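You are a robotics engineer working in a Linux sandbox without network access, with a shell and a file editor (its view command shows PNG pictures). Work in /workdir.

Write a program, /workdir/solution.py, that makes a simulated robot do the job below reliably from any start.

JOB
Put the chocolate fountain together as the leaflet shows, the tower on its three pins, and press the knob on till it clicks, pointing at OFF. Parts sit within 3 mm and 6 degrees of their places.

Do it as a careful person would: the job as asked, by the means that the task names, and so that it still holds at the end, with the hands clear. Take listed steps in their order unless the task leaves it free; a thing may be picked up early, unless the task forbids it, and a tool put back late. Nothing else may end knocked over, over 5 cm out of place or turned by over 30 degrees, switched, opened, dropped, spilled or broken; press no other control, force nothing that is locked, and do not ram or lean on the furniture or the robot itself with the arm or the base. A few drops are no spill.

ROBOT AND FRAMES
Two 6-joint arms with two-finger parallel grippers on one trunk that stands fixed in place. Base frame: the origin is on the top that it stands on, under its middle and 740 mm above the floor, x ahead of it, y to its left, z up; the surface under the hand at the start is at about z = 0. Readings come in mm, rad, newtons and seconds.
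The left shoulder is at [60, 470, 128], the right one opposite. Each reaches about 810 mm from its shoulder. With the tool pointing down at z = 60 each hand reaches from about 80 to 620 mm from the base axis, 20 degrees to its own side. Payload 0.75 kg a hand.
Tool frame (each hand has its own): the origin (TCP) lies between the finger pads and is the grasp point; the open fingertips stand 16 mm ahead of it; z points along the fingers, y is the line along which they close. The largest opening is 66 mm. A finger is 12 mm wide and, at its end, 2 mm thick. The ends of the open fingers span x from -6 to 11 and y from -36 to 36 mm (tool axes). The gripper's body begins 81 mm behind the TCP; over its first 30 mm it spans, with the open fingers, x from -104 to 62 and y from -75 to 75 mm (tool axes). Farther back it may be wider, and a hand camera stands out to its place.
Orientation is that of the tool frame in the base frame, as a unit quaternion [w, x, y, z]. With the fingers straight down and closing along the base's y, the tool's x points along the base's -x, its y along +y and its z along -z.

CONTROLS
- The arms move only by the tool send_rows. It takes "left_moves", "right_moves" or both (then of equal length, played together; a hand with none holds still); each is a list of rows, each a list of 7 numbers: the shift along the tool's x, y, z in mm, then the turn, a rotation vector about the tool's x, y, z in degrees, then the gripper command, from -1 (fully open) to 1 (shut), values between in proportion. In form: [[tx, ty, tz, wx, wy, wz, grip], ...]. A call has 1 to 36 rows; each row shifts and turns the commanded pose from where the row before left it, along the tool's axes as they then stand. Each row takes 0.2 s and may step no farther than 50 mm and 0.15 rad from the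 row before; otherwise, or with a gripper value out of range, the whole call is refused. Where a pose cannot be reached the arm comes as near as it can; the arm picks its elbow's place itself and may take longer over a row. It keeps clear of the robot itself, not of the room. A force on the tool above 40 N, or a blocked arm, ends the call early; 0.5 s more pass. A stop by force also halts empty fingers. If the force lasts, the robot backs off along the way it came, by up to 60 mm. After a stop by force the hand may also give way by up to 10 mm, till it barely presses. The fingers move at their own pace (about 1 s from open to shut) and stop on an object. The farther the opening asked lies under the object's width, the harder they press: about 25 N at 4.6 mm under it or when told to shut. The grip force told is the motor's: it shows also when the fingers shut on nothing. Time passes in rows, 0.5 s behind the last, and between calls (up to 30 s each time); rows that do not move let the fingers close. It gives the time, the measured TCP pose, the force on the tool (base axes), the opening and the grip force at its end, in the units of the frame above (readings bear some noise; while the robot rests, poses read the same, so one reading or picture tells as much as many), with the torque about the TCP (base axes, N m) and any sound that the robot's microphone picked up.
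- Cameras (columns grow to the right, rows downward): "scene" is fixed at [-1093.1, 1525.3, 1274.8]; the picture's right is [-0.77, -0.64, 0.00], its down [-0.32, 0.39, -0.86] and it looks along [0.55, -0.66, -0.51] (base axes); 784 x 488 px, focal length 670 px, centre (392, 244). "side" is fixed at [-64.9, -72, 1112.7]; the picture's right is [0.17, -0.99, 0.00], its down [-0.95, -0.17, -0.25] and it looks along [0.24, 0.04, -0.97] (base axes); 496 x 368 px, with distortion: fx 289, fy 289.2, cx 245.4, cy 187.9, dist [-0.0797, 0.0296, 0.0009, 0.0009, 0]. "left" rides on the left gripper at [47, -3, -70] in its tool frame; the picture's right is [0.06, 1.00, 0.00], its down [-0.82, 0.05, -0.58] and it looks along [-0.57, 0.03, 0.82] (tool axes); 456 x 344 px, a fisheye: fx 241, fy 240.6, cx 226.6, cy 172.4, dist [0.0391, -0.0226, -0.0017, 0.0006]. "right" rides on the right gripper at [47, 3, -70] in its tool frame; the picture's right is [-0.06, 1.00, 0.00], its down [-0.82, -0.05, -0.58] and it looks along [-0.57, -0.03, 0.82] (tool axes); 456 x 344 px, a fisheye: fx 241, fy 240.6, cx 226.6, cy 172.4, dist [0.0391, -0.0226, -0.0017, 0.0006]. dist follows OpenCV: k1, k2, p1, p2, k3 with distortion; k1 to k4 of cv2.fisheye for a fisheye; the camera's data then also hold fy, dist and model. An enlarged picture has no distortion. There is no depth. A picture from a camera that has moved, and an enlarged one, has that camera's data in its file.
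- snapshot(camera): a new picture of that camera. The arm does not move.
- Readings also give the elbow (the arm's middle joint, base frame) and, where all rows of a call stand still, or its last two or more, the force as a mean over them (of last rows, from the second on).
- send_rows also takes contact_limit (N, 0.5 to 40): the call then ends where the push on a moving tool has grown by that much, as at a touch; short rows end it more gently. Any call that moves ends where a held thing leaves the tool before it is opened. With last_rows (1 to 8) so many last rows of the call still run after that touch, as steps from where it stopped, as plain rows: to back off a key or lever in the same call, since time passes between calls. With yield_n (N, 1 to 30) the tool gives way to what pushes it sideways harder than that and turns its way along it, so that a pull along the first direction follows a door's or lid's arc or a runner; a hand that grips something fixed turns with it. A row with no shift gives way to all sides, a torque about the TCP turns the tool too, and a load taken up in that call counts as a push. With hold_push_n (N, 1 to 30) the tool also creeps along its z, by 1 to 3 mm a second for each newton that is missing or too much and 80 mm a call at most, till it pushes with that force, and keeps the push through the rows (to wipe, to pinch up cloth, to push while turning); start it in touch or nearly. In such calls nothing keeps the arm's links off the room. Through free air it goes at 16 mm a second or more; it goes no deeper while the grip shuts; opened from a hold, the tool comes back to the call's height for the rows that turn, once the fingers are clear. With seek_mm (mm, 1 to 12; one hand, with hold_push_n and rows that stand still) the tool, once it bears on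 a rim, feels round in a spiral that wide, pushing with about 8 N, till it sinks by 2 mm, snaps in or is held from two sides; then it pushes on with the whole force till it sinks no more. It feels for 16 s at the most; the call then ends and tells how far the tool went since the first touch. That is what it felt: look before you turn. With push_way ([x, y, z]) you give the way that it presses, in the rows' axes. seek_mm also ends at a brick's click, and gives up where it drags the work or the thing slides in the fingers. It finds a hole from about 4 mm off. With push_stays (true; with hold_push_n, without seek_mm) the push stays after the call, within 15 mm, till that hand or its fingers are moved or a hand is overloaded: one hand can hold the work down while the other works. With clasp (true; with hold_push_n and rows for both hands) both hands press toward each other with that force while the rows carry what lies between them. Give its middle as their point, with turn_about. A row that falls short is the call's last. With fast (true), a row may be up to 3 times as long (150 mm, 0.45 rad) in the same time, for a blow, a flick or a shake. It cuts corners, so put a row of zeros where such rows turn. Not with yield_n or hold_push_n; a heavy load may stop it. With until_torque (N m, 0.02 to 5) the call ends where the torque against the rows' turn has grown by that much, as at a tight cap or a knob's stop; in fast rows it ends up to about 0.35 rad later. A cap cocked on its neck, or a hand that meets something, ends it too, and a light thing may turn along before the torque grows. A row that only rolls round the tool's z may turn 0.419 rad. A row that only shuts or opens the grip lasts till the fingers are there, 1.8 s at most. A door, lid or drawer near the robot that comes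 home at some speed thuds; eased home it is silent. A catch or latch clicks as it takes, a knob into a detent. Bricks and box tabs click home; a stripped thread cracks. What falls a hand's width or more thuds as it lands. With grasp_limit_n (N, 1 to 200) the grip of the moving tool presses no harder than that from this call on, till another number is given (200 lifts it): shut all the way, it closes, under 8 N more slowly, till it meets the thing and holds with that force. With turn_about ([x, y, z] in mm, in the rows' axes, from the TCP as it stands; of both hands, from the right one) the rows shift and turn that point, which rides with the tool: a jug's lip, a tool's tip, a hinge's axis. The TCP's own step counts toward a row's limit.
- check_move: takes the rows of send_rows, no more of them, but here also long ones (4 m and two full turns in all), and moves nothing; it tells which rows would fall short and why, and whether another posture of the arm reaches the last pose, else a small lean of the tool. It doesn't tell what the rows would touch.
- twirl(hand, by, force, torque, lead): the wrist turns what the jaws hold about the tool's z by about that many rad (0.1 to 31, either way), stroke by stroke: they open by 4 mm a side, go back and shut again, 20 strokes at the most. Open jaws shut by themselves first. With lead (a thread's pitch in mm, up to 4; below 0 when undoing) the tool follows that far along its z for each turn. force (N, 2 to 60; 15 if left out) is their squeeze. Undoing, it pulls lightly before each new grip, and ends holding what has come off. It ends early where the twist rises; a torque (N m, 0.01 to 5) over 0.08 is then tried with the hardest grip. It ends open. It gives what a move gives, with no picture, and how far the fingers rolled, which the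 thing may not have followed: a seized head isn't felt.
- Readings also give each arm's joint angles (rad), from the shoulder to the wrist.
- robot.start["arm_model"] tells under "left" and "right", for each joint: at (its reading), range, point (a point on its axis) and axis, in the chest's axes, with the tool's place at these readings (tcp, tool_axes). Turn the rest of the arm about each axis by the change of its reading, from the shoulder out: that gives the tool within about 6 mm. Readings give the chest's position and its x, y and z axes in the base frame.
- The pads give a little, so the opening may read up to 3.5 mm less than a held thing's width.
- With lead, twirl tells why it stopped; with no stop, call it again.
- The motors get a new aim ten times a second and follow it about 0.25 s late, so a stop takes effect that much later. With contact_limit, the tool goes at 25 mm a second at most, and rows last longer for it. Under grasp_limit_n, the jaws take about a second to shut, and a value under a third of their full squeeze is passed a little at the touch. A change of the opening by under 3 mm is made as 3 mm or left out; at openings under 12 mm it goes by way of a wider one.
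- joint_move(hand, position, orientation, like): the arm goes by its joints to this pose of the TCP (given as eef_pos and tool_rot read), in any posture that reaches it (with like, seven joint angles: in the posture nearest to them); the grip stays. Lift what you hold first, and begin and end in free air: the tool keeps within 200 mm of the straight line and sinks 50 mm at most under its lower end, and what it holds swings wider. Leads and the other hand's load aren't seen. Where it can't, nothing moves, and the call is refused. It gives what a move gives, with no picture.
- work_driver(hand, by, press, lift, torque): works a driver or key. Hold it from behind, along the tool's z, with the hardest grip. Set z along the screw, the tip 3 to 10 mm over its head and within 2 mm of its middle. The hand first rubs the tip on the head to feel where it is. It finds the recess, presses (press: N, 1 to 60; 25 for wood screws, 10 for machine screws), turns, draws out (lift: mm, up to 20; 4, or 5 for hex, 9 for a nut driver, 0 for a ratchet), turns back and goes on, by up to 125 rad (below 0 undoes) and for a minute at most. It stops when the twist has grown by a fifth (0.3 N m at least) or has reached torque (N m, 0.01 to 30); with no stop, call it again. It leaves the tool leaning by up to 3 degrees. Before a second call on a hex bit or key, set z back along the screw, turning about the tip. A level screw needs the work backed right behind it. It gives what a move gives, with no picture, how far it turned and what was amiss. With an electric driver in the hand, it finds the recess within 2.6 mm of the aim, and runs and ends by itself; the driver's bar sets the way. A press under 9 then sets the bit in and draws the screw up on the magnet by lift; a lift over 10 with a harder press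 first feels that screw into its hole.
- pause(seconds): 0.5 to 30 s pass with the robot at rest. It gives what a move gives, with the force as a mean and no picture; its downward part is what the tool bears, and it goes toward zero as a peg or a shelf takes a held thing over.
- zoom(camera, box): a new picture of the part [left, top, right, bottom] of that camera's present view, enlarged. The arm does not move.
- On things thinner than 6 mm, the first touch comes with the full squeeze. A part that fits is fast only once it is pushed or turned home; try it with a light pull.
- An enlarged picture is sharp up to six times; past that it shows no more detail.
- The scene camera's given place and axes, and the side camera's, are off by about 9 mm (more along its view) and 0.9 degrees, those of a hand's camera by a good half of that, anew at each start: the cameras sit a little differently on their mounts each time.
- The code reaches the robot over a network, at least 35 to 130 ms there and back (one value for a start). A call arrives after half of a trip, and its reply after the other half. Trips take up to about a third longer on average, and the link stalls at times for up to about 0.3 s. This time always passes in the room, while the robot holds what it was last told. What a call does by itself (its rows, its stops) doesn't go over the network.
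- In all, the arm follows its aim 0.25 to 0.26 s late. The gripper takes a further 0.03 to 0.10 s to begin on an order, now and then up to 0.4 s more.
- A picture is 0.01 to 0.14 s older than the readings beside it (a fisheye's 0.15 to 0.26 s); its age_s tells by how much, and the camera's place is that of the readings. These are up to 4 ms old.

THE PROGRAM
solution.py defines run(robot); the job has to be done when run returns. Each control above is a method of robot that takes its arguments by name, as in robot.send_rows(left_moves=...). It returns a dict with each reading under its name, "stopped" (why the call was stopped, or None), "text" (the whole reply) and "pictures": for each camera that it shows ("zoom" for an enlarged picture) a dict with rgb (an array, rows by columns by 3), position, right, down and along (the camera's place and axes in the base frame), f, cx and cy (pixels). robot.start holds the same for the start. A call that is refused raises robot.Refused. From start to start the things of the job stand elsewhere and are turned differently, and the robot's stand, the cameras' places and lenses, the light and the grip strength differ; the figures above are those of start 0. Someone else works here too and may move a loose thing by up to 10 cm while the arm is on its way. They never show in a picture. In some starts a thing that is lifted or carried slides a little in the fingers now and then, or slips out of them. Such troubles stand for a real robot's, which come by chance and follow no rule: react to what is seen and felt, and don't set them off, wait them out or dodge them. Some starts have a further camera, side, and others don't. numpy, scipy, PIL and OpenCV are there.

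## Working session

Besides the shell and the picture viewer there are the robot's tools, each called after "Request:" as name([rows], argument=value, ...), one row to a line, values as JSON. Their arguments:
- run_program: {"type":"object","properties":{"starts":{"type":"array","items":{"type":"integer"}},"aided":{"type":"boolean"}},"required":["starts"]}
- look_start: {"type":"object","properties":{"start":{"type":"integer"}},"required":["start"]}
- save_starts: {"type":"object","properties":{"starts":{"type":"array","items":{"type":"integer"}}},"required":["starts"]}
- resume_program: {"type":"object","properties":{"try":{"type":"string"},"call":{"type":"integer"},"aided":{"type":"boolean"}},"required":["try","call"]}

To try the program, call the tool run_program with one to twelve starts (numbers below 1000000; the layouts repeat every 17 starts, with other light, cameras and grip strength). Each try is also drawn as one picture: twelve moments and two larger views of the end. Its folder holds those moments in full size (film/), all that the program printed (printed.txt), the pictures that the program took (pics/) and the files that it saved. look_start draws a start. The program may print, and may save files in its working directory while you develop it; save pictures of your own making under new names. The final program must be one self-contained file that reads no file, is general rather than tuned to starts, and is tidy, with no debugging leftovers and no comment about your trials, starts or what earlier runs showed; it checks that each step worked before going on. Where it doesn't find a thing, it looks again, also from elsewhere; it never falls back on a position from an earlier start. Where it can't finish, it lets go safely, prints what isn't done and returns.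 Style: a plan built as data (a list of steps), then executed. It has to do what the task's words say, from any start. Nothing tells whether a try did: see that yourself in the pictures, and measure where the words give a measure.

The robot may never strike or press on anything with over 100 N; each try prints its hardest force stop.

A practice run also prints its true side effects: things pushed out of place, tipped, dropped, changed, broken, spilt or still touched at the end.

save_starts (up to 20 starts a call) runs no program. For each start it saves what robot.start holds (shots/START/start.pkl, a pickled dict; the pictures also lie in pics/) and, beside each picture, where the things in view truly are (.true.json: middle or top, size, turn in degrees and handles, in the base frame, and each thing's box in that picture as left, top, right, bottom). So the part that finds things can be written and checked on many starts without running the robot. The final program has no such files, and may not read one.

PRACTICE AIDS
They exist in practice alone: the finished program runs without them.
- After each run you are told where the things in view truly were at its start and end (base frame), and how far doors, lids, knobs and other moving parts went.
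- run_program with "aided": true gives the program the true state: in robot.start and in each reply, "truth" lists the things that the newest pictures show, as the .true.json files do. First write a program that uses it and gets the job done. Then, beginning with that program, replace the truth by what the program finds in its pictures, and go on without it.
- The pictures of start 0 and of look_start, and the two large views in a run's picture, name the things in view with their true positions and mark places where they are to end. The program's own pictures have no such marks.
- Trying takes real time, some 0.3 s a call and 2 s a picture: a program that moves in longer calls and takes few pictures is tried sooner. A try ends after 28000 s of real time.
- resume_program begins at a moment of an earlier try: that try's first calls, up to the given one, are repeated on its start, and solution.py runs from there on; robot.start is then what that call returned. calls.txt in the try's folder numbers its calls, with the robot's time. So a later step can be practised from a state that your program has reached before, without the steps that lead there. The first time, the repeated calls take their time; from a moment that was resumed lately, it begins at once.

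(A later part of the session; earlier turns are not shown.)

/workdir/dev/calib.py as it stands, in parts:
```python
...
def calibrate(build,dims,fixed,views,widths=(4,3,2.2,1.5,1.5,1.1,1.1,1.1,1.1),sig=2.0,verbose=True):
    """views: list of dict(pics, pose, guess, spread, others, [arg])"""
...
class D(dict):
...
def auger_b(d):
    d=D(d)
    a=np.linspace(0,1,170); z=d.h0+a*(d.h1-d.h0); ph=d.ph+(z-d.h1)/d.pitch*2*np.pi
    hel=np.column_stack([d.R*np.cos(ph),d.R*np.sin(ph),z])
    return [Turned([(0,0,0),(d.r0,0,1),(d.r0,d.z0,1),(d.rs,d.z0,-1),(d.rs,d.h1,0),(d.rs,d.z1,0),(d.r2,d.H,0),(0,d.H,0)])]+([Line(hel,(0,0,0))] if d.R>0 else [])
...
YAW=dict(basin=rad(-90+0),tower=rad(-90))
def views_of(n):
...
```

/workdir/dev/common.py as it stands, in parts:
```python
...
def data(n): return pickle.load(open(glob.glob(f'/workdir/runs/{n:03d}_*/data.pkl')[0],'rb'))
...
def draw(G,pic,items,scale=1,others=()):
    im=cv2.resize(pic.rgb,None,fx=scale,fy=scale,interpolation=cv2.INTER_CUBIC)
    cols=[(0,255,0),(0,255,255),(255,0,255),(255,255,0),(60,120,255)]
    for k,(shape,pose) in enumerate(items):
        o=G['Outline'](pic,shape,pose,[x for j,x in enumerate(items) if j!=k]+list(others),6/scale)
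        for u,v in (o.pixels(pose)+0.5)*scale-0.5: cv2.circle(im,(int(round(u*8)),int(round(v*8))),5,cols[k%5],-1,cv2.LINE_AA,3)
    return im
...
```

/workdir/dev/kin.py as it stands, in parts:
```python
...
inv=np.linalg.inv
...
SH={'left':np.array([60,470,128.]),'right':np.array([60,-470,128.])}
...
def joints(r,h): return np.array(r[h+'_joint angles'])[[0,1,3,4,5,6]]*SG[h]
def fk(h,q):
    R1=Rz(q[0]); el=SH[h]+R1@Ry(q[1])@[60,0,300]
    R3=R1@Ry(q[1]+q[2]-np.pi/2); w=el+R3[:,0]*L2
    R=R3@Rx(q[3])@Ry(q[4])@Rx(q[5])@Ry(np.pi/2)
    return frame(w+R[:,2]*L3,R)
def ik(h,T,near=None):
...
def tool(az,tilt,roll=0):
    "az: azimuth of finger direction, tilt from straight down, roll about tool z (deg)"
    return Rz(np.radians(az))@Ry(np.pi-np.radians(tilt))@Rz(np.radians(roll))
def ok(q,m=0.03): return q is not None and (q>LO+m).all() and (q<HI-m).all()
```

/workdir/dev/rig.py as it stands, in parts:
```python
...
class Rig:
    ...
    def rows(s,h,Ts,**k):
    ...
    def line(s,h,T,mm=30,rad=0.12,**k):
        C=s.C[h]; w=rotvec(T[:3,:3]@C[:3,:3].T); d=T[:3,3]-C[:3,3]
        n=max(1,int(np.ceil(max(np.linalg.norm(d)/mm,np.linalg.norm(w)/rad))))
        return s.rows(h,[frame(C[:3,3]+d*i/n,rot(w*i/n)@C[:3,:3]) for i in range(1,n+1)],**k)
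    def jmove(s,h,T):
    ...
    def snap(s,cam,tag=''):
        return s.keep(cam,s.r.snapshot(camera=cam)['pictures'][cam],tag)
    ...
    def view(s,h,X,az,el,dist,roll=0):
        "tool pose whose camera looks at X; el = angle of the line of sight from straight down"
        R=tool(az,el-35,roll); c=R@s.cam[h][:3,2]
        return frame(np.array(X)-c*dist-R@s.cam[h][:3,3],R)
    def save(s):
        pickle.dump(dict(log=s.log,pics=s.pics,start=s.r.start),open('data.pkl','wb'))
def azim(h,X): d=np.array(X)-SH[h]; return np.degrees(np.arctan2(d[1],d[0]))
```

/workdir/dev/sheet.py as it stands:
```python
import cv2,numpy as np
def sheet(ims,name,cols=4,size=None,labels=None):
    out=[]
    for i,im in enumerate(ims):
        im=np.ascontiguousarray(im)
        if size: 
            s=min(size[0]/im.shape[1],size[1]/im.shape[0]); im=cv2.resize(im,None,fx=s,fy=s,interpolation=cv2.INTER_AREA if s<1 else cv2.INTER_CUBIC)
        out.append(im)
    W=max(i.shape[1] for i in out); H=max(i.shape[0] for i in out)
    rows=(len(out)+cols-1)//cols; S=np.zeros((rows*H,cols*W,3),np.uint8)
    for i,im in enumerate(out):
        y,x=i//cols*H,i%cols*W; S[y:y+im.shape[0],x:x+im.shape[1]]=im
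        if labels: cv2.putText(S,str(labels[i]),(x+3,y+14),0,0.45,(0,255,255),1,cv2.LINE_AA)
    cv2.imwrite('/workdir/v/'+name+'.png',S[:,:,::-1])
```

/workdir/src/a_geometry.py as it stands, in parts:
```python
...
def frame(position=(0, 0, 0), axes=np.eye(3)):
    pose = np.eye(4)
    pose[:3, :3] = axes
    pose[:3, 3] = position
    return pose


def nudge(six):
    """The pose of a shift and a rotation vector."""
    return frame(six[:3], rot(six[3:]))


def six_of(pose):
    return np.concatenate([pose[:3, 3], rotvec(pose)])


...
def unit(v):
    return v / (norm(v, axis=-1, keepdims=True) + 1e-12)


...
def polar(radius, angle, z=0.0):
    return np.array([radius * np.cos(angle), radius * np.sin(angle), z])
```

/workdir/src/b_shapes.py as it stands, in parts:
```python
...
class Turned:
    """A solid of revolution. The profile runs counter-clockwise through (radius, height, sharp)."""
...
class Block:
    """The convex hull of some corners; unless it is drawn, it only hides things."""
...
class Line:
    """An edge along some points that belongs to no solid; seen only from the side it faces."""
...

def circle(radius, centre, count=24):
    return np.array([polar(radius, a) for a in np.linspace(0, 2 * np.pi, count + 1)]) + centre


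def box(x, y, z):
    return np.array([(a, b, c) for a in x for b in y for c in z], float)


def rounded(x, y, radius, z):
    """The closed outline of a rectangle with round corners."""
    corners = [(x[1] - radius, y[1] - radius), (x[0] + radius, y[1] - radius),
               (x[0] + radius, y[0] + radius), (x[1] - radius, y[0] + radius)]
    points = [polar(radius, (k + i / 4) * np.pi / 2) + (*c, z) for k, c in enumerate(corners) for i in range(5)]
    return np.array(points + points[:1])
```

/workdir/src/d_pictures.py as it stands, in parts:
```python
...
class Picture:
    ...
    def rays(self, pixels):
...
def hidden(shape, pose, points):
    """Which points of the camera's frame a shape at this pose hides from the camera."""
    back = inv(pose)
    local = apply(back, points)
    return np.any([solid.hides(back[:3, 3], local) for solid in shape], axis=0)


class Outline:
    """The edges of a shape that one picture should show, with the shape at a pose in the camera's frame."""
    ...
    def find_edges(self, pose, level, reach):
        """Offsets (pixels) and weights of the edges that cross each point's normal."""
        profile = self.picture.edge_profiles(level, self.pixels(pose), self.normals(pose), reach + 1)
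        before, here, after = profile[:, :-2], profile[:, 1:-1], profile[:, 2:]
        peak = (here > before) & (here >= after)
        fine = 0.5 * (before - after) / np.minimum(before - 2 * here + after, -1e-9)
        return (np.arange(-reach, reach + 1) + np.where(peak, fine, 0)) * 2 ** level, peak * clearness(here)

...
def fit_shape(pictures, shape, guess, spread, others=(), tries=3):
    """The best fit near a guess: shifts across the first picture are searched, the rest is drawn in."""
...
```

View /workdir/v/a.png

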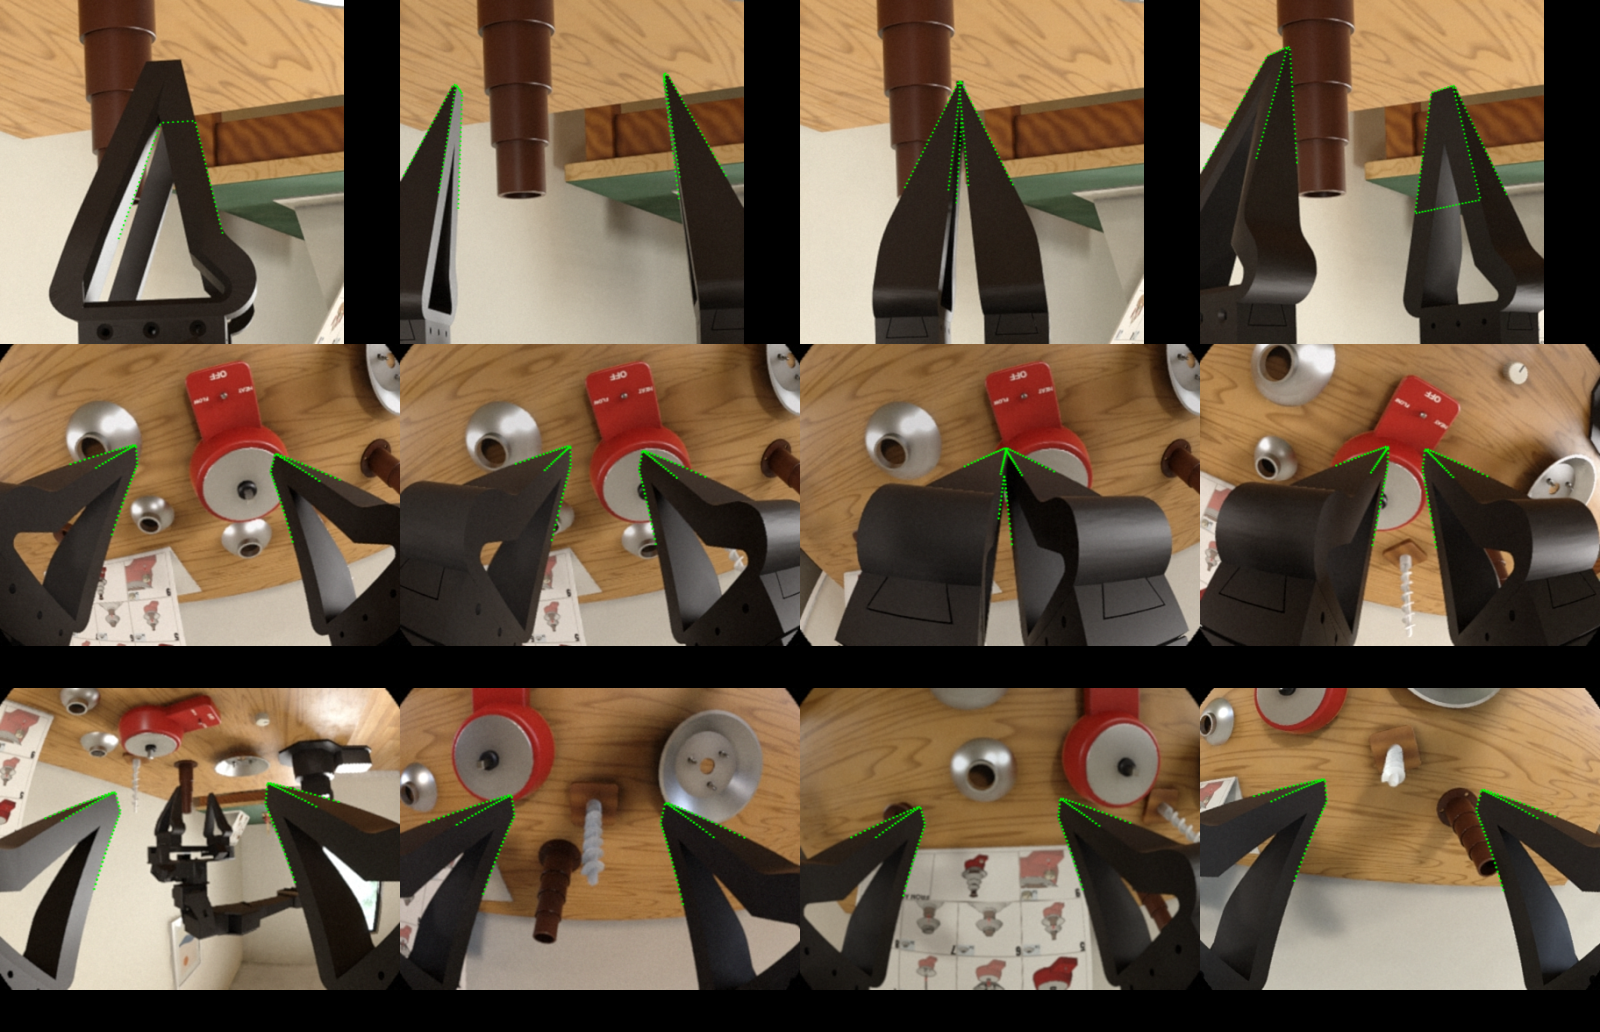

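```bash
cd /workdir/dev; cat > t3.py <<'EOF'
from t2 import *
def fingers_b(d,gap):
    d=D(d); out=[]
    for s in (1,-1):
        g=gap/2+d.g0
        out.append(Block(np.vstack([box((d.xa,d.xb),(s*g,s*(g+d.t)),(16,)),box((d.xc,d.xd),(s*(g+d.yi),s*(g+d.yo)),(-26,))])))
        out.append(Block(np.vstack([box((d.xc-1,d.xd+1),(s*(g+d.yi-1),s*(g+d.yo+1)),(-24,)),box((-29,22),(s*(g+4),s*(g+25)),(-40,-62))]),drawn=False))
        out.append(Block(np.vstack([box((18,),(s*(g+4),s*(g+23)),(-32,-62)),box((32,),(s*(g+4),s*(g+27)),(-43,-59))]),drawn=False))
    return out
dims=dict(g0=-.3,xa=0,xb=10,t=1,xc=-15,xd=18,yi=4,yo=20)
if __name__=='__main__':
  V2=V
  for v in V2[:3]: v['guess']=v['guess']@nudge([-3,5,5,0,0,0]); v['spread']=np.diag([5,8,2,.03,.03,.03])**2
  for it in range(3):
    for v in V2: v['pose']=fit_shape(v['pics'],fingers_b(dims,v['arg']),v['guess'],v['spread'],tries=5).pose
    calibrate(fingers_b,dims,[],V2,widths=(3,2,1.5,1.1,1.1,1.1),sig=3,verbose=it==2)
  E=np.array([six_of(inv(v['guess'])@v['pose'])*[1,1,1,57,57,57] for v in V2])
  print(E[:16]); print(E[16:].mean(0),E[16:].std(0))
  def mask(v):
    im=draw(G,v['pics'][0],[(fingers_b(dims,v['arg']),v['pose'])]); p=v['pics'][0]
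    uv=np.mgrid[0:p.size[0]:4,0:p.size[1]:4].reshape(2,-1).T
    h=hidden(fingers_b(dims,v['arg']),v['pose'],p.rays(uv)*1000); im[uv[h,1],uv[h,0]]=(255,0,255); return im
  sheet([mask(V2[i]) for i in (0,3,7,8,9,10,13,22)],'a',cols=4,size=(430,344))
EOF
python3 t3.py
```

```text
  match [0.95 0.95 0.93 0.9  0.92 0.54 0.87 0.92 0.89 0.82 0.68 0.78 0.85 0.89 0.89 0.62 0.84 0.88 0.87 0.85 0.9  0.88 0.88 0.85 0.81 0.87 0.75 0.88 0.87 0.85 0.87 0.84 0.85 0.9  0.73 0.64 0.84 0.7  0.9
 0.9  0.89 0.88 0.83 0.81 0.89 0.85 0.88 0.85 0.84 0.65]
  g0=-0.19(0.09), xa=-0.21(0.46), xb=9.78(0.45), t=1.03(0.11), xc=-15.58(0.48), xd=17.63(0.45), yi=4.23(0.09), yo=20.27(0.16)
[[-3.1  -8.28  1.07 -2.11  0.82 -0.33]
 [-2.6  -9.04  1.45 -2.18  0.91 -0.25]
 [-2.19 -7.82  2.02 -1.51  0.87 -0.35]
 [-8.51  3.57  5.85  0.43  0.1  -1.92]
 [-9.05  3.32  5.99  0.47 -0.4  -1.92]
 [-2.68  3.76  6.08  0.66 -0.95 -1.73]
 [ 6.02 -3.92  5.92 -0.43 -0.7  -2.16]
 [ 1.51 -8.19  5.62 -0.68 -0.41 -1.55]
 [ 0.28  3.24  3.22 -0.03  0.    0.06]
 [ 0.73  3.09  1.93 -0.08  0.01  0.02]
 [ 1.13  2.32  0.27 -0.07  0.07 -0.12]
 [ 1.38  2.61  0.51 -0.04 -0.05 -0.12]
 [ 0.57  2.72  2.98  0.02  0.07 -0.01]
 [ 7.55 -4.06 -3.47 -0.    0.09 -0.03]
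 [ 7.71 -4.1  -3.9  -0.01  0.02 -0.02]
 [ 5.49 -3.44  2.05  0.09  0.06  0.08]]
[-0.61 -0.63 -1.43 -0.02 -0.02  0.05] [4.38 3.8  3.29 0.17 0.1  0.31]
```

View /workdir/v/a.png

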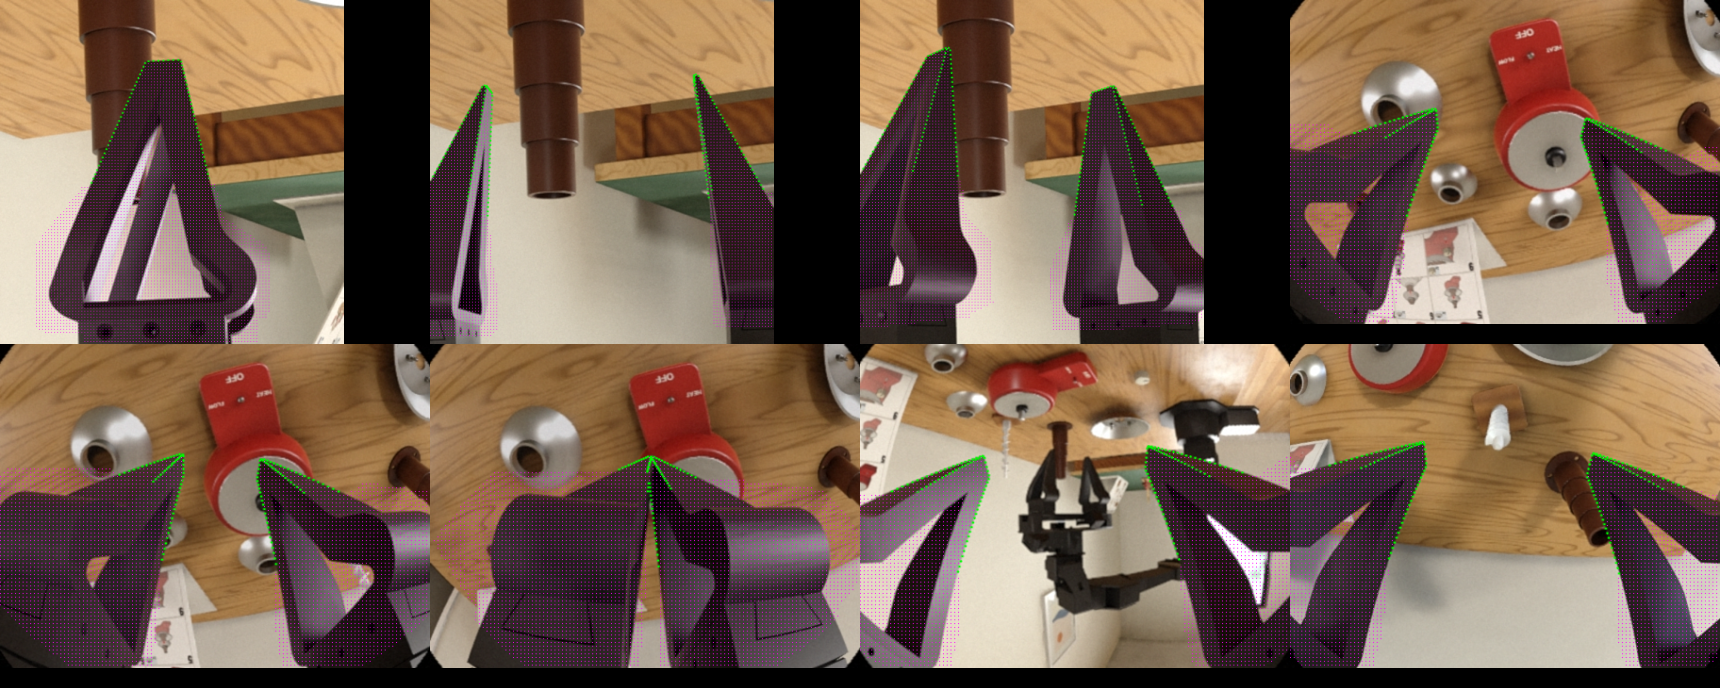

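```bash
cd /workdir/dev; cat > t4.py <<'EOF'
from t3 import *
import calib
FD=dict(g0=-.2,xa=-.2,xb=9.8,t=1,xc=-15.6,xd=17.6,yi=4.2,yo=20.3)
own=[(fingers_b(FD,65.9),V[8]['pose']),(fingers_b(FD,65.9),V[13]['pose'])]
ims=[]
def go(n,dims,fixed,build,show,widths=(2.2,1.5,1.1,1.1,1.1,1.1,1.1,1.1,1.1,1.1,1.1,1.1)):
    W=views_of(n); print(n)
    for v in W[:-1]: v['others']=own
    for it in range(2):
        for v in W: v['pose']=fit_shape(v['pics'],build(dims),v['guess'],v['spread'],v.get('others',())).pose
        calibrate(build,dims,fixed.split(),W,widths=widths,verbose=it==1)
    A=[draw(G,p,[(build(dims),v['pose'])],others=v.get('others',()))[:456,(p.size[0]-456)//2:][:,:456] for v in W for p in v['pics']]
    ims.extend(A[i] for i in show); return W
calib.YAW.update(basin=0,tower=0)
go('basin',dict(R=86,H=34,Ri=81,r0=53.4,rf=53.2,zf=4.2,rh=12.8,rp=31.5,p1=5,z1=14,p2=2.9,z2=23,p3=1,z3=27),'R H',basin_b,(1,3,5))
go('tower',dict(R=40,H=166,z0=4,r1=24.4,r2=21.4,r3=18.4,r4=15.3,z1=62.4,z2=100.3,z3=134.3,ri=12.3,rp=31.5,rh=3.5),'R H',tower_b,(1,3))
go('base',dict(a0=67,a1=71.6,a2=72.2,a3=69,a4=65,a5=62.5,z5=54.7,a6=61.9,z6=56,rp=54.6,zp=60,rh=12,zh=68.3,rh2=9.6,zh2=70.5,s=4.6,s2=3.6,zs=87.2,H=90,x0=-146,w=38,rr=11.6,zq=25.2,k1=2.9,k2=1.9,kz=36.5,kz2=38,kx=-112.3),'H x0',base_b,(3,6,9,12))
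d=dict(r0=10.85,z0=21.4,rs=4.35,z1=155.6,r2=1.8,H=160,R=0,h0=24,h1=145,pitch=18,ph=0)
W=go('auger',d,'H R h0 h1 pitch ph',auger_b,())
# unwrap the helix: edge response on the cylinder r=11 
best=[]
for pitch in (16,17,17.5,18,18.5,19,20,-18):
  for ph in rad(np.arange(0,360,10)):
    sc=0
    for v in W[:3]:
        sh=auger_b({**d,'R':11,'pitch':pitch,'ph':ph})
        o=Outline(v['pics'][0],sh,v['pose'],()); off,w=o.find_edges(v['pose'],0,4); sc+=(w*np.exp(-.5*(off/1.5)**2)).max(1).mean()
    best.append((round(sc,2),pitch,round(np.degrees(ph))))
best.sort(reverse=True); print(best[:6])
d.update(R=11,pitch=best[0][1],ph=rad(best[0][2]))
go('auger',d,'H h0 h1',auger_b,(1,2,4,7,8,9))
sheet(ims,'a',cols=5,size=(340,340))
EOF
python3 t4.py
```

```text
Traceback (most recent call last):
  File "/workdir/dev/t4.py", line 4, in <module>
    own=[(fingers_b(FD,65.9),V[8]['pose']),(fingers_b(FD,65.9),V[13]['pose'])]
                             ~~~~^^^^^^^^
KeyError: 'pose'
```

View /workdir/v/a.png

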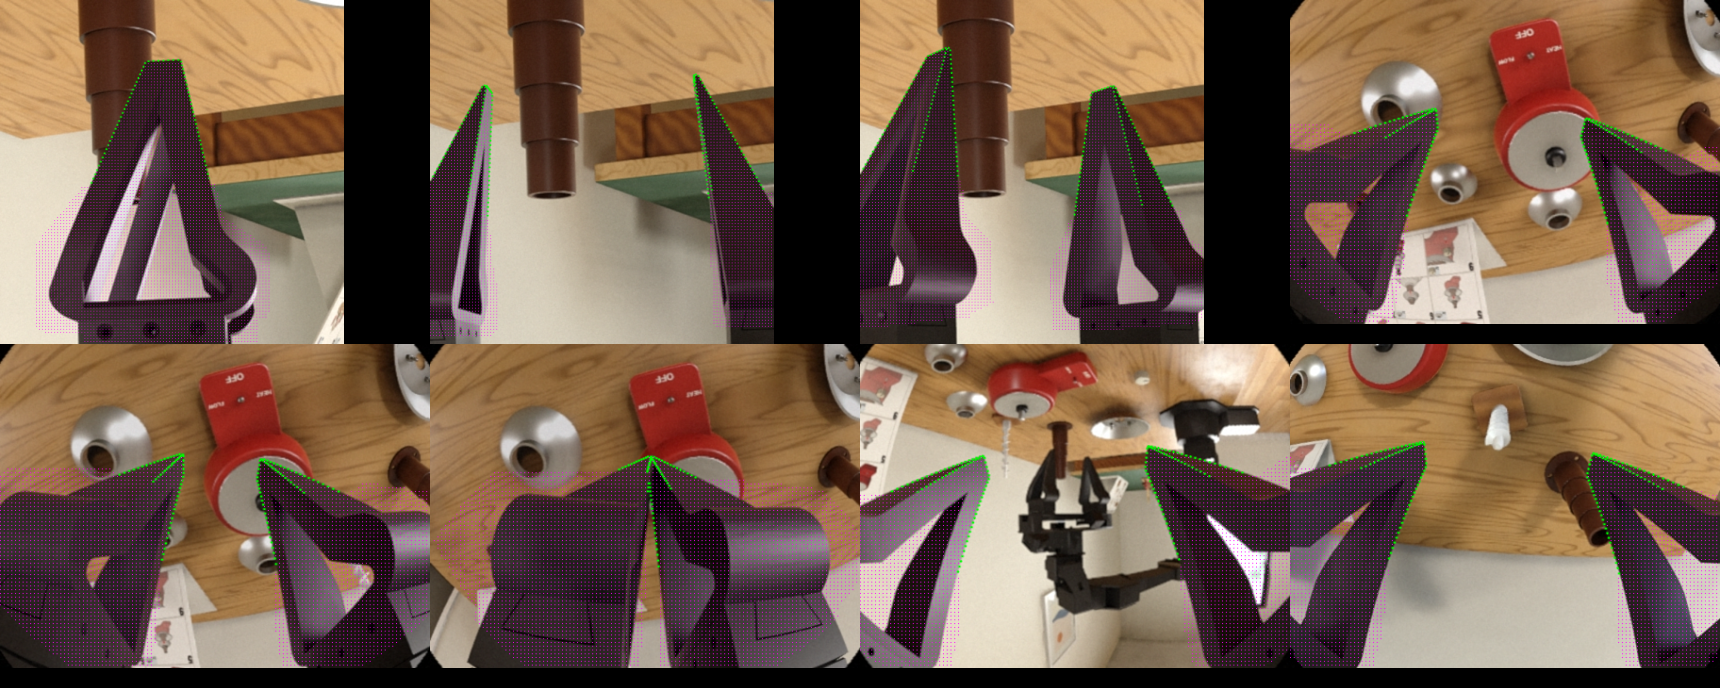

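```bash
cd /workdir/dev; sed -i "s/^own=.*/own=[(fingers_b(FD,65.9),fit_shape(V[i]['pics'],fingers_b(FD,65.9),V[i]['guess'],V[i]['spread']).pose) for i in (8,13)]/" t4.py; python3 t4.py
```

```text
basin
  match [0.8  0.68 0.78 0.7  0.84]
  Ri=80.97(0.08), r0=53.41(0.21), rf=53.27(0.06), zf=4.42(0.10), rh=13.07(0.06), rp=30.59(0.06), p1=5.22(0.04), z1=12.06(0.16), p2=2.89(0.05), z2=22.90(0.49), p3=1.16(0.36), z3=25.95(0.25)
tower
  match [0.8  0.82 0.83 0.88]
  z0=3.94(0.11), r1=24.43(0.03), r2=21.45(0.04), r3=18.48(0.06), r4=15.25(0.10), z1=62.39(0.14), z2=100.32(0.18), z3=134.29(0.22), ri=12.34(0.16), rp=31.00(0.08), rh=3.59(0.06)
base
  match [0.83 0.81 0.81 0.75 0.71 0.74 0.75 0.55 0.73 0.85]
  a0=69.27(0.19), a1=71.55(0.18), a2=72.13(0.15), a3=68.49(0.18), a4=64.57(0.19), a5=62.41(0.46), z5=52.97(1.08), a6=61.81(0.26), z6=53.95(0.23), rp=54.49(0.08), zp=57.65(0.11), rh=11.95(0.04), zh=66.00(0.12), rh2=9.88(0.24), zh2=68.15(0.15), s=4.56(0.03), s2=1.68(0.14), zs=84.78(0.28), w=37.80(0.06), rr=11.60(0.24), zq=24.74(0.08), k1=2.92(0.07), k2=2.58(0.35), kz=35.90(0.22), kz2=36.78(0.35), kx=-112.44(0.09)Traceback (most recent call last):
  File "/workdir/dev/t4.py", line 17, in <module>
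    go('base',dict(a0=67,a1=71.6,a2=72.2,a3=69,a4=65,a5=62.5,z5=54.7,a6=61.9,z6=56,rp=54.6,zp=60,rh=12,zh=68.3,rh2=9.6,zh2=70.5,s=4.6,s2=3.6,zs=87.2,H=90,x0=-146,w=38,rr=11.6,zq=25.2,k1=2.9,k2=1.9,kz=36.5,kz2=38,kx=-112.3),'H x0',base_b,(3,6,9,12))
    ~~^^^^^^^^^^^^^^^^^^^^^^^^^^^^^^^^^^^^^^^^^^^^^^^^^^^^^^^^^^^^^^^^^^^^^^^^^^^^^^^^^^^^^^^^^^^^^^^^^^^^^^^^^^^^^^^^^^^^^^^^^^^^^^^^^^^^^^^^^^^^^^^^^^^^^^^^^^^^^^^^^^^^^^^^^^^^^^^^^^^^^^^^^^^^^^^^^^^^^^^^^^^^^^^^^^^^^^^^^^^^^^^^^^^^^^^^^^^^^^^^^^
  File "/workdir/dev/t4.py", line 13, in go
    ims.extend(A[i] for i in show); return W
    ~~~~~~~~~~^^^^^^^^^^^^^^^^^^^^
  File "/workdir/dev/t4.py", line 13, in <genexpr>
    ims.extend(A[i] for i in show); return W
               ~^^^
IndexError: list index out of range
```

```bash
cd /workdir/dev; python3 - <<'EOF'
s=open('t4.py').read()
s=s.replace("go('basin'","#go('basin'").replace("go('tower'","#go('tower'")
a=s.index("go('base'"); b=s.index("\n",a)
s=s[:a]+'''def base2(d):
    d=D(d)
    return [Turned([(0,d.zb,0),(d.a0,d.zb,0),(d.a1,9,0),(d.a2,18,0),(d.a3,33,0),(d.a4,48,0),(d.a5,d.z6-2,0),(d.a5-2,d.z6,0),(d.rp,d.z6,0),(d.rp,d.zp,1),(d.rh,d.zp,1),(d.rh,d.zh,1),(d.rh2,d.zh2,0),(0,d.zh2,0)]),
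      Block(np.vstack([box((-d.s,d.s),(-d.s,d.s),(d.zh2,d.zs)),box((-d.s2,d.s2),(-d.s2,d.s2),(d.H,))])),
      Block(np.vstack([rounded((d.x0+k,-40),(-d.w+k,d.w-k),d.rr-k,z) for z,k in ((d.zb2,0),(d.zq-1.5,0),(d.zq,1.5))])),
      Turned([(0,d.zq,0),(d.k1,d.zq,0),(d.k1,d.kz,1),(d.k1-1,d.kz+1,0),(0,d.kz+1,0)],(d.kx,0,0))]
go('base',dict(zb=2,zb2=2,a0=68,a1=71.6,a2=72.1,a3=68.5,a4=64.6,a5=62.5,z6=59,rp=54.5,zp=61.5,rh=12,zh=70,rh2=9.9,zh2=72,s=4.56,s2=3.6,zs=88.8,H=90,x0=-146,w=37.9,rr=11.6,zq=28,k1=2.9,kz=39.5,kx=-112.3),'H s2 x0',base2,(0,3,6,8,9,10,11))'''+s[b:]
open('t4.py','w').write(s)
EOF
python3 t4.py
```

```text
base
  match [0.83 0.83 0.81 0.75 0.7  0.76 0.74 0.56 0.76 0.85]
  zb=4.71(0.43), zb2=4.98(0.20), a0=69.68(0.34), a1=71.33(0.19), a2=72.12(0.15), a3=68.89(0.17), a4=64.62(0.19), a5=62.70(0.16), z6=58.36(0.17), rp=54.27(0.08), zp=61.38(0.10), rh=11.90(0.04), zh=69.70(0.10), rh2=9.91(0.24), zh2=71.83(0.13), s=4.54(0.03), zs=88.51(0.20), w=37.74(0.06), rr=11.50(0.24), zq=29.15(0.18), k1=2.94(0.06), kz=40.58(0.22), kx=-112.32(0.09)
auger
  match [0.82 0.82 0.79 0.75 0.85 0.89]
  r0=10.85(0.08), z0=21.33(0.22), rs=4.34(0.08), z1=155.63(0.36), r2=1.61(0.27)
[(np.float64(1.98), 20, 240), (np.float64(1.95), 20, 250), (np.float64(1.94), 20, 230), (np.float64(1.86), 20, 260), (np.float64(1.79), 20, 270), (np.float64(1.79), 20, 220)]
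auger
  match [0.74 0.65 0.72 0.67 0.8  0.82]
  r0=10.86(0.05), z0=21.53(0.16), rs=4.46(0.06), z1=155.96(0.30), r2=1.99(0.21), R=10.98(0.06), pitch=20.77(0.04), ph=3.74(0.05)
```

View /workdir/v/a.png

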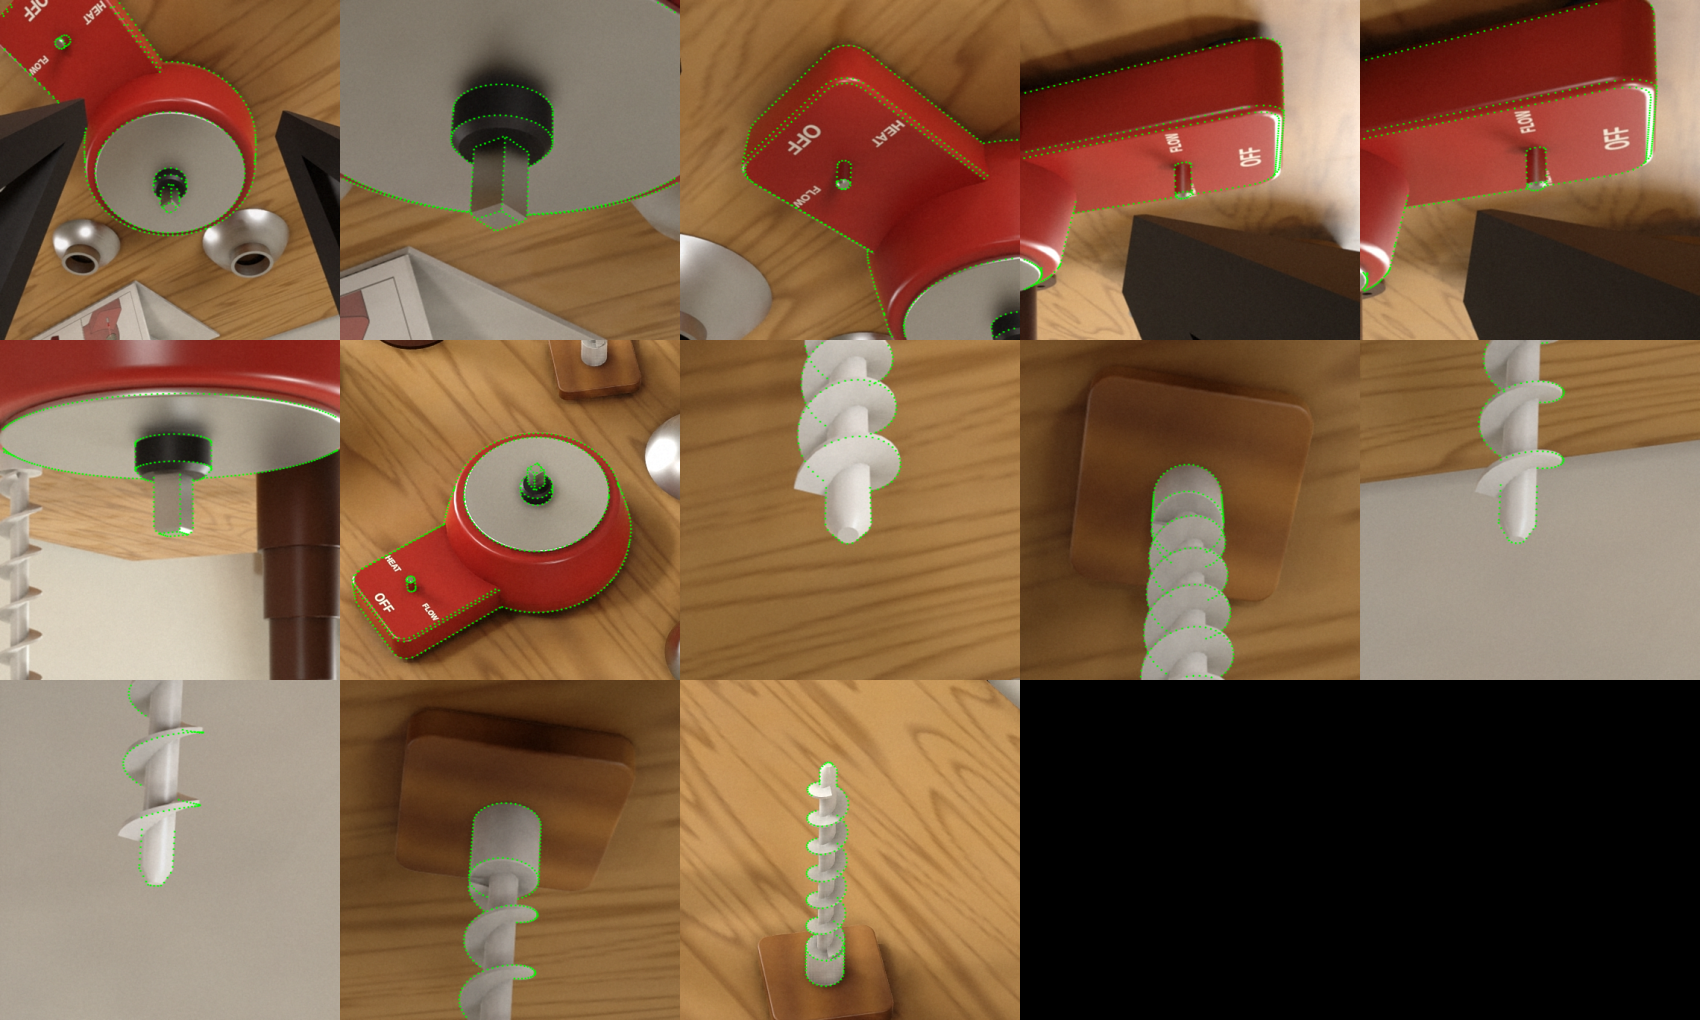

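```bash
cd /workdir; python3 - <<'EOF'
s=open('src/b_shapes.py').read()
s=s.replace('''def circle(''','''class Flight:
    """The auger's thin screw blade, told by its upper outer edge."""

    def __init__(self, radius, pitch, turns, top, end_angle):
        self.radius, self.pitch, self.top, self.end_angle = radius, pitch, top, end_angle
        self.bottom = top - turns * pitch
        rim = np.array([polar(radius, end_angle + (z - top) / pitch * 2 * np.pi, z)
                        for z in np.linspace(self.bottom, top, 36 * turns)])
        self.line = Line(np.vstack([rim, polar(0.45 * radius, end_angle, top)]), UP * 0)

    def edges(self, eye, step):
        points, tangents, _ = self.line.edges(eye, step)
        outward = unit(points * [1, 1, 0])
        far_side = (unit(eye - points) * outward).sum(1) < 0
        lower = np.where(far_side == (eye[2] > points[:, 2]), 0, 1.2)
        return points - np.outer(lower, UP), tangents, 4 * outward

    def hides(self, eye, points):
        d = unit(eye - points)
        slant = (d[:, :2] ** 2).sum(1) + 1e-6
        middle = -(points[:, :2] * d[:, :2]).sum(1) / slant
        half = np.sqrt(np.maximum(middle ** 2 - ((points[:, :2] ** 2).sum(1) - self.radius ** 2) / slant, 0))
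        t = middle[:, None] + half[:, None] * np.linspace(-1, 1, 16)
        p = points[:, None] + t[:, :, None] * d[:, None]
        turns = (p[..., 2] - self.top) / self.pitch - (np.unwrap(np.arctan2(p[..., 1], p[..., 0])) - self.end_angle) / (2 * np.pi)
        inside = (t > 2) & (p[..., 2] > self.bottom) & (p[..., 2] < self.top)
        return ((np.diff(np.floor(turns)) != 0) & inside[:, 1:] & inside[:, :-1]).any(1)


def circle(''')
open('src/b_shapes.py','w').write(s)
EOF
cat > src/c_parts.py <<'EOF'
# ----------------------------------------------------------------------------------------------
# The fountain's parts and the hand. A part's origin lies on its axis, at its foot.
# ----------------------------------------------------------------------------------------------

THIRDS = rad([0, 120, 240])
PIN_CIRCLE = 30.8
SHAFT = np.array([-112.3, 0.0, 0.0])


def tier(skirt, collar, height):
    neck = height - 11.7
    dome = [(skirt + (collar - skirt) * s, neck * s + 6 * s * (1 - s), 0) for s in (0.25, 0.5, 0.75)]
    return [Turned([(skirt - 4, 0, -1), (skirt, 0, 1), *dome, (collar, neck, 1), (collar, height, 1),
                    (collar - 3.7, height, 1), (collar - 3.7, neck - 2, 1)])]


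def slab(x, y, radius, bottom, top):
    return Block(np.vstack([rounded(x, y, radius, z) for z in (bottom, top - 0.5)]))


SHAPES = {
    "base": [
        Turned([(0, 4.7, 0), (69.7, 4.7, 0), (71.3, 9, 0), (72.1, 18, 0), (68.9, 33, 0), (64.6, 48, 0), (62.7, 56.4, 0),
                (60.7, 58.4, 0), (54.3, 58.4, -1), (54.3, 61.4, 1), (11.9, 61.4, 1), (11.9, 69.7, 1), (9.9, 71.8, 0),
                (0, 71.8, 0)]),
        Block(np.vstack([box((-4.55, 4.55), (-4.55, 4.55), (71.8, 88.5)), box((-3.6, 3.6), (-3.6, 3.6), (90,))])),
        slab((-145.8, -40), (-37.6, 37.6), 11.5, 5, 29.2),
        Turned([(0, 29.2, 0), (2.95, 29.2, 0), (2.95, 40.6, 1), (1.95, 41.6, 0), (0, 41.6, 0)], SHAFT)],
    "basin": [
        Turned([(13, 0, 0), (53.4, 0, 1), (86, 34, 1), (81, 34, 1), (53.3, 4.3, 1), (13, 4.3, 1)]),
        *(Turned([(0, 4.3, 0), (5.2, 4.3, 1), (5.2, 12, 1), (2.9, 12, 0), (2.9, 22.9, 0), (1.1, 26, 0), (0, 26, 0)],
                 polar(PIN_CIRCLE, a)) for a in THIRDS)],
    "stand": [slab((-35, 35), (-35, 35), 8.2, 0, 11.9)],
    "auger": [
        Turned([(0, 0, 0), (10.9, 0, 1), (10.9, 21.5, 1), (4.45, 21.5, 0), (4.45, 156, 0), (2, 160, 0), (0, 160, 0)]),
        Flight(11, 20.77, 6, 148.5, rad(-90))],
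    "tower": [
        Turned([(12.4, 0, 1), (40, 0, 1), (40, 4, 1), (24.45, 4, 0), (24.45, 62.4, 1), (21.45, 62.4, 0), (21.45, 100.3, 1),
                (18.45, 100.3, 0), (18.45, 134.3, 1), (15.35, 134.3, 0), (15.35, 166, 1), (12.4, 166, 1)]),
        *(Line(circle(3.6, polar(PIN_CIRCLE, a, 4))) for a in THIRDS)],
    "large tier": tier(62, 25.5, 38),
    "middle tier": tier(50, 22.5, 34),
    "small tier": tier(39, 19.5, 30),
    "crown": [
        Turned([(16, 0, 0), (19.5, 0, 1), (19.5, 14, 0), (29, 28, 1), (27.1, 28, 1), (11.9, 15.2, 1), (11.9, 12, -1),
                (16, 12, -1)])],
    "knob": [
        Turned([(0, 0, 0), (14.5, 0, 1), (14.1, 17, 1), (0, 17, 0)]),
        Line([(-12.8, 1.25, 17), (-1.6, 1.25, 17), (-1.6, -1.25, 17), (-12.8, -1.25, 17), (-12.8, 1.25, 17)])],
}

TIP = np.array([4.8, 0.0, 16.0])    # between the fingers' ends, in the tool's frame


def finger_shape(gap):
    """The fingers in the tool's frame: their wedges are drawn, their roots only hide things."""
    solids = []
    for side in (1, -1):
        def at(*offsets):
            return [side * (gap / 2 + offset) for offset in offsets]
        solids += [
            Block(np.vstack([box((-0.2, 9.8), at(-0.2, 0.8), (16,)), box((-15.6, 17.6), at(4, 20.1), (-26,))])),
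            Block(np.vstack([box((-16, 18.3), at(3, 20.5), (-24,)), box((-29, 22), at(4, 24), (-45, -75))]), drawn=False),
            Block(np.vstack([box((18,), at(4, 22), (-32, -75)), box((31,), at(5, 25), (-44, -59))]), drawn=False)]
    return solids
EOF
cat > solution.py <<'EOF'
import sys; sys.path.insert(0,'/workdir/dev')
from rig import *
def run(robot):
    R=Rig(robot); rng=np.random.default_rng(int(abs(robot.start['left_eef_pos'][0])*10))
    R.jmove('right',frame([300,-470,260],tool(0,0)))
    for h in ('left','right'):
        n=0
        while n<26:
            X=np.array([rng.uniform(280,420),rng.uniform(60,260) if h=='left' else rng.uniform(-80,150),30])
            az=azim(h,X)+rng.uniform(-50,50); tilt=rng.uniform(-8,50) if n%2 else rng.uniform(-5,10)
            T=R.view(h,X,az,tilt+22,rng.uniform(230,430))
            q=ik(h,T,joints(R.last,h))
            if not ok(q,0.12) or T[2,3]<(215 if h=='left' else 160) or np.hypot(*(T[:2,3]-SH[h][:2]))<220 or np.hypot(*T[:2,3])<230 or q[4]<0.25 or abs(q[3])>1.6 or T[0,3]>420: continue
            n+=1
            R.jmove(h,T); R.rows(h,[T]); R.snap(h,'wide')
            if n in (7,14):
                for j in range(6):
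                    for s in (1,-1):
                        d=np.zeros(6); d[j]=s*0.06
                        R.jmove(h,fk(h,q+d)); R.jmove(h,T); R.rows(h,[T]); R.snap(h,f'back {j} {s}')
        R.jmove(h,frame([300,470*(1 if h=='left' else -1),260],tool(0,0)))
    R.save()
EOF
```

```text
(no output)
```

Request:
run_program(starts=[2,19,45])

```text
start 2: the program ran to its end; ended at 255 s after 351 calls; force stops 0; side effects: none; picture: runs/007_start2/film.png
truly, at the start (base frame, mm): fountain basin middle [280.0, 441.0, 17.0], turned 172.0 degrees; fountain auger middle [553.0, 274.0, 92.0], turned -115.0 degrees; fountain tower middle [459.0, 413.0, 83.0], turned 47.0 degrees; large fountain tier middle [313.0, -31.0, 19.0], turned -77.0 degrees; middle fountain tier middle [569.0, 140.0, 17.0], turned 106.0 degrees; small fountain tier middle [460.0, -11.0, 15.0], turned 57.0 degrees; fountain crown middle [452.0, -204.0, 14.0], turned 49.0 degrees; fountain knob middle [186.0, 228.0, 9.0], turned -91.0 degrees; leaflet middle [658.0, -216.0, 133.0], turned -86.0 degrees; fountain base middle [373.0, 150.0, 45.0], turned -90.0 degrees; auger stand middle [553.0, 274.0, 13.0], turned -115.0 degrees
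truly, at the end (base frame, mm): fountain basin middle [280.0, 441.0, 17.0], turned 172.0 degrees; fountain auger middle [553.0, 274.0, 92.0], turned -115.0 degrees; fountain tower middle [459.0, 413.0, 83.0], turned 47.0 degrees; large fountain tier middle [313.0, -31.0, 19.0], turned -77.0 degrees; middle fountain tier middle [569.0, 140.0, 17.0], turned 106.0 degrees; small fountain tier middle [460.0, -11.0, 15.0], turned 57.0 degrees; fountain crown middle [452.0, -204.0, 14.0], turned 49.0 degrees; fountain knob middle [186.0, 228.0, 9.0], turned -91.0 degrees; fountain base middle [373.0, 150.0, 45.0], turned -90.0 degrees; auger stand middle [553.0, 274.0, 13.0], turned -115.0 degrees; leaflet middle [658.0, -216.0, 133.0], turned -86.0 degrees

start 19: the program ran to its end; ended at 269 s after 351 calls; force stops 0; side effects: none; picture: runs/007_start19/film.png
truly, at the start (base frame, mm): fountain basin middle [280.0, 441.0, 17.0], turned 172.0 degrees; fountain auger middle [553.0, 274.0, 92.0], turned -115.0 degrees; fountain tower middle [459.0, 413.0, 83.0], turned 47.0 degrees; large fountain tier middle [313.0, -31.0, 19.0], turned -77.0 degrees; middle fountain tier middle [569.0, 140.0, 17.0], turned 106.0 degrees; small fountain tier middle [460.0, -11.0, 15.0], turned 57.0 degrees; fountain crown middle [452.0, -204.0, 14.0], turned 49.0 degrees; fountain knob middle [186.0, 228.0, 9.0], turned -91.0 degrees; fountain base middle [373.0, 150.0, 45.0], turned -90.0 degrees; leaflet middle [658.0, -216.0, 133.0], turned -86.0 degrees; auger stand middle [553.0, 274.0, 13.0], turned -115.0 degrees
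truly, at the end (base frame, mm): fountain basin middle [280.0, 441.0, 17.0], turned 172.0 degrees; fountain auger middle [553.0, 274.0, 92.0], turned -115.0 degrees; fountain tower middle [459.0, 413.0, 83.0], turned 47.0 degrees; large fountain tier middle [313.0, -31.0, 19.0], turned -77.0 degrees; middle fountain tier middle [569.0, 140.0, 17.0], turned 106.0 degrees; small fountain tier middle [460.0, -11.0, 15.0], turned 57.0 degrees; fountain crown middle [452.0, -204.0, 14.0], turned 49.0 degrees; fountain knob middle [186.0, 228.0, 9.0], turned -91.0 degrees; auger stand middle [553.0, 274.0, 13.0], turned -115.0 degrees; fountain base middle [373.0, 150.0, 45.0], turned -90.0 degrees

start 45: the program ran to its end; ended at 271 s after 351 calls; force stops 0; side effects: none; picture: runs/007_start45/film.png
truly, at the start (base frame, mm): fountain basin middle [353.0, 436.0, 17.0], turned 93.0 degrees; fountain auger middle [575.0, 174.0, 92.0], turned -65.0 degrees; fountain tower middle [531.0, 444.0, 83.0], turned 22.0 degrees; large fountain tier middle [298.0, -44.0, 19.0], turned -84.0 degrees; middle fountain tier middle [440.0, -4.0, 17.0], turned -169.0 degrees; small fountain tier middle [267.0, -209.0, 15.0], turned -152.0 degrees; fountain crown middle [472.0, -125.0, 14.0], turned -167.0 degrees; fountain knob middle [213.0, 264.0, 9.0], turned -136.0 degrees; leaflet middle [632.0, -205.0, 133.0], turned -87.0 degrees; fountain base middle [373.0, 150.0, 45.0], turned -90.0 degrees
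truly, at the end (base frame, mm): fountain basin middle [353.0, 436.0, 17.0], turned 93.0 degrees; fountain auger middle [575.0, 174.0, 92.0], turned -65.0 degrees; fountain tower middle [531.0, 444.0, 83.0], turned 22.0 degrees; large fountain tier middle [298.0, -44.0, 19.0], turned -84.0 degrees; middle fountain tier middle [440.0, -4.0, 17.0], turned -169.0 degrees; small fountain tier middle [267.0, -209.0, 15.0], turned -152.0 degrees; fountain crown middle [472.0, -125.0, 14.0], turned -167.0 degrees; fountain knob middle [213.0, 264.0, 9.0], turned -136.0 degrees; fountain base middle [373.0, 150.0, 45.0], turned -90.0 degrees
```

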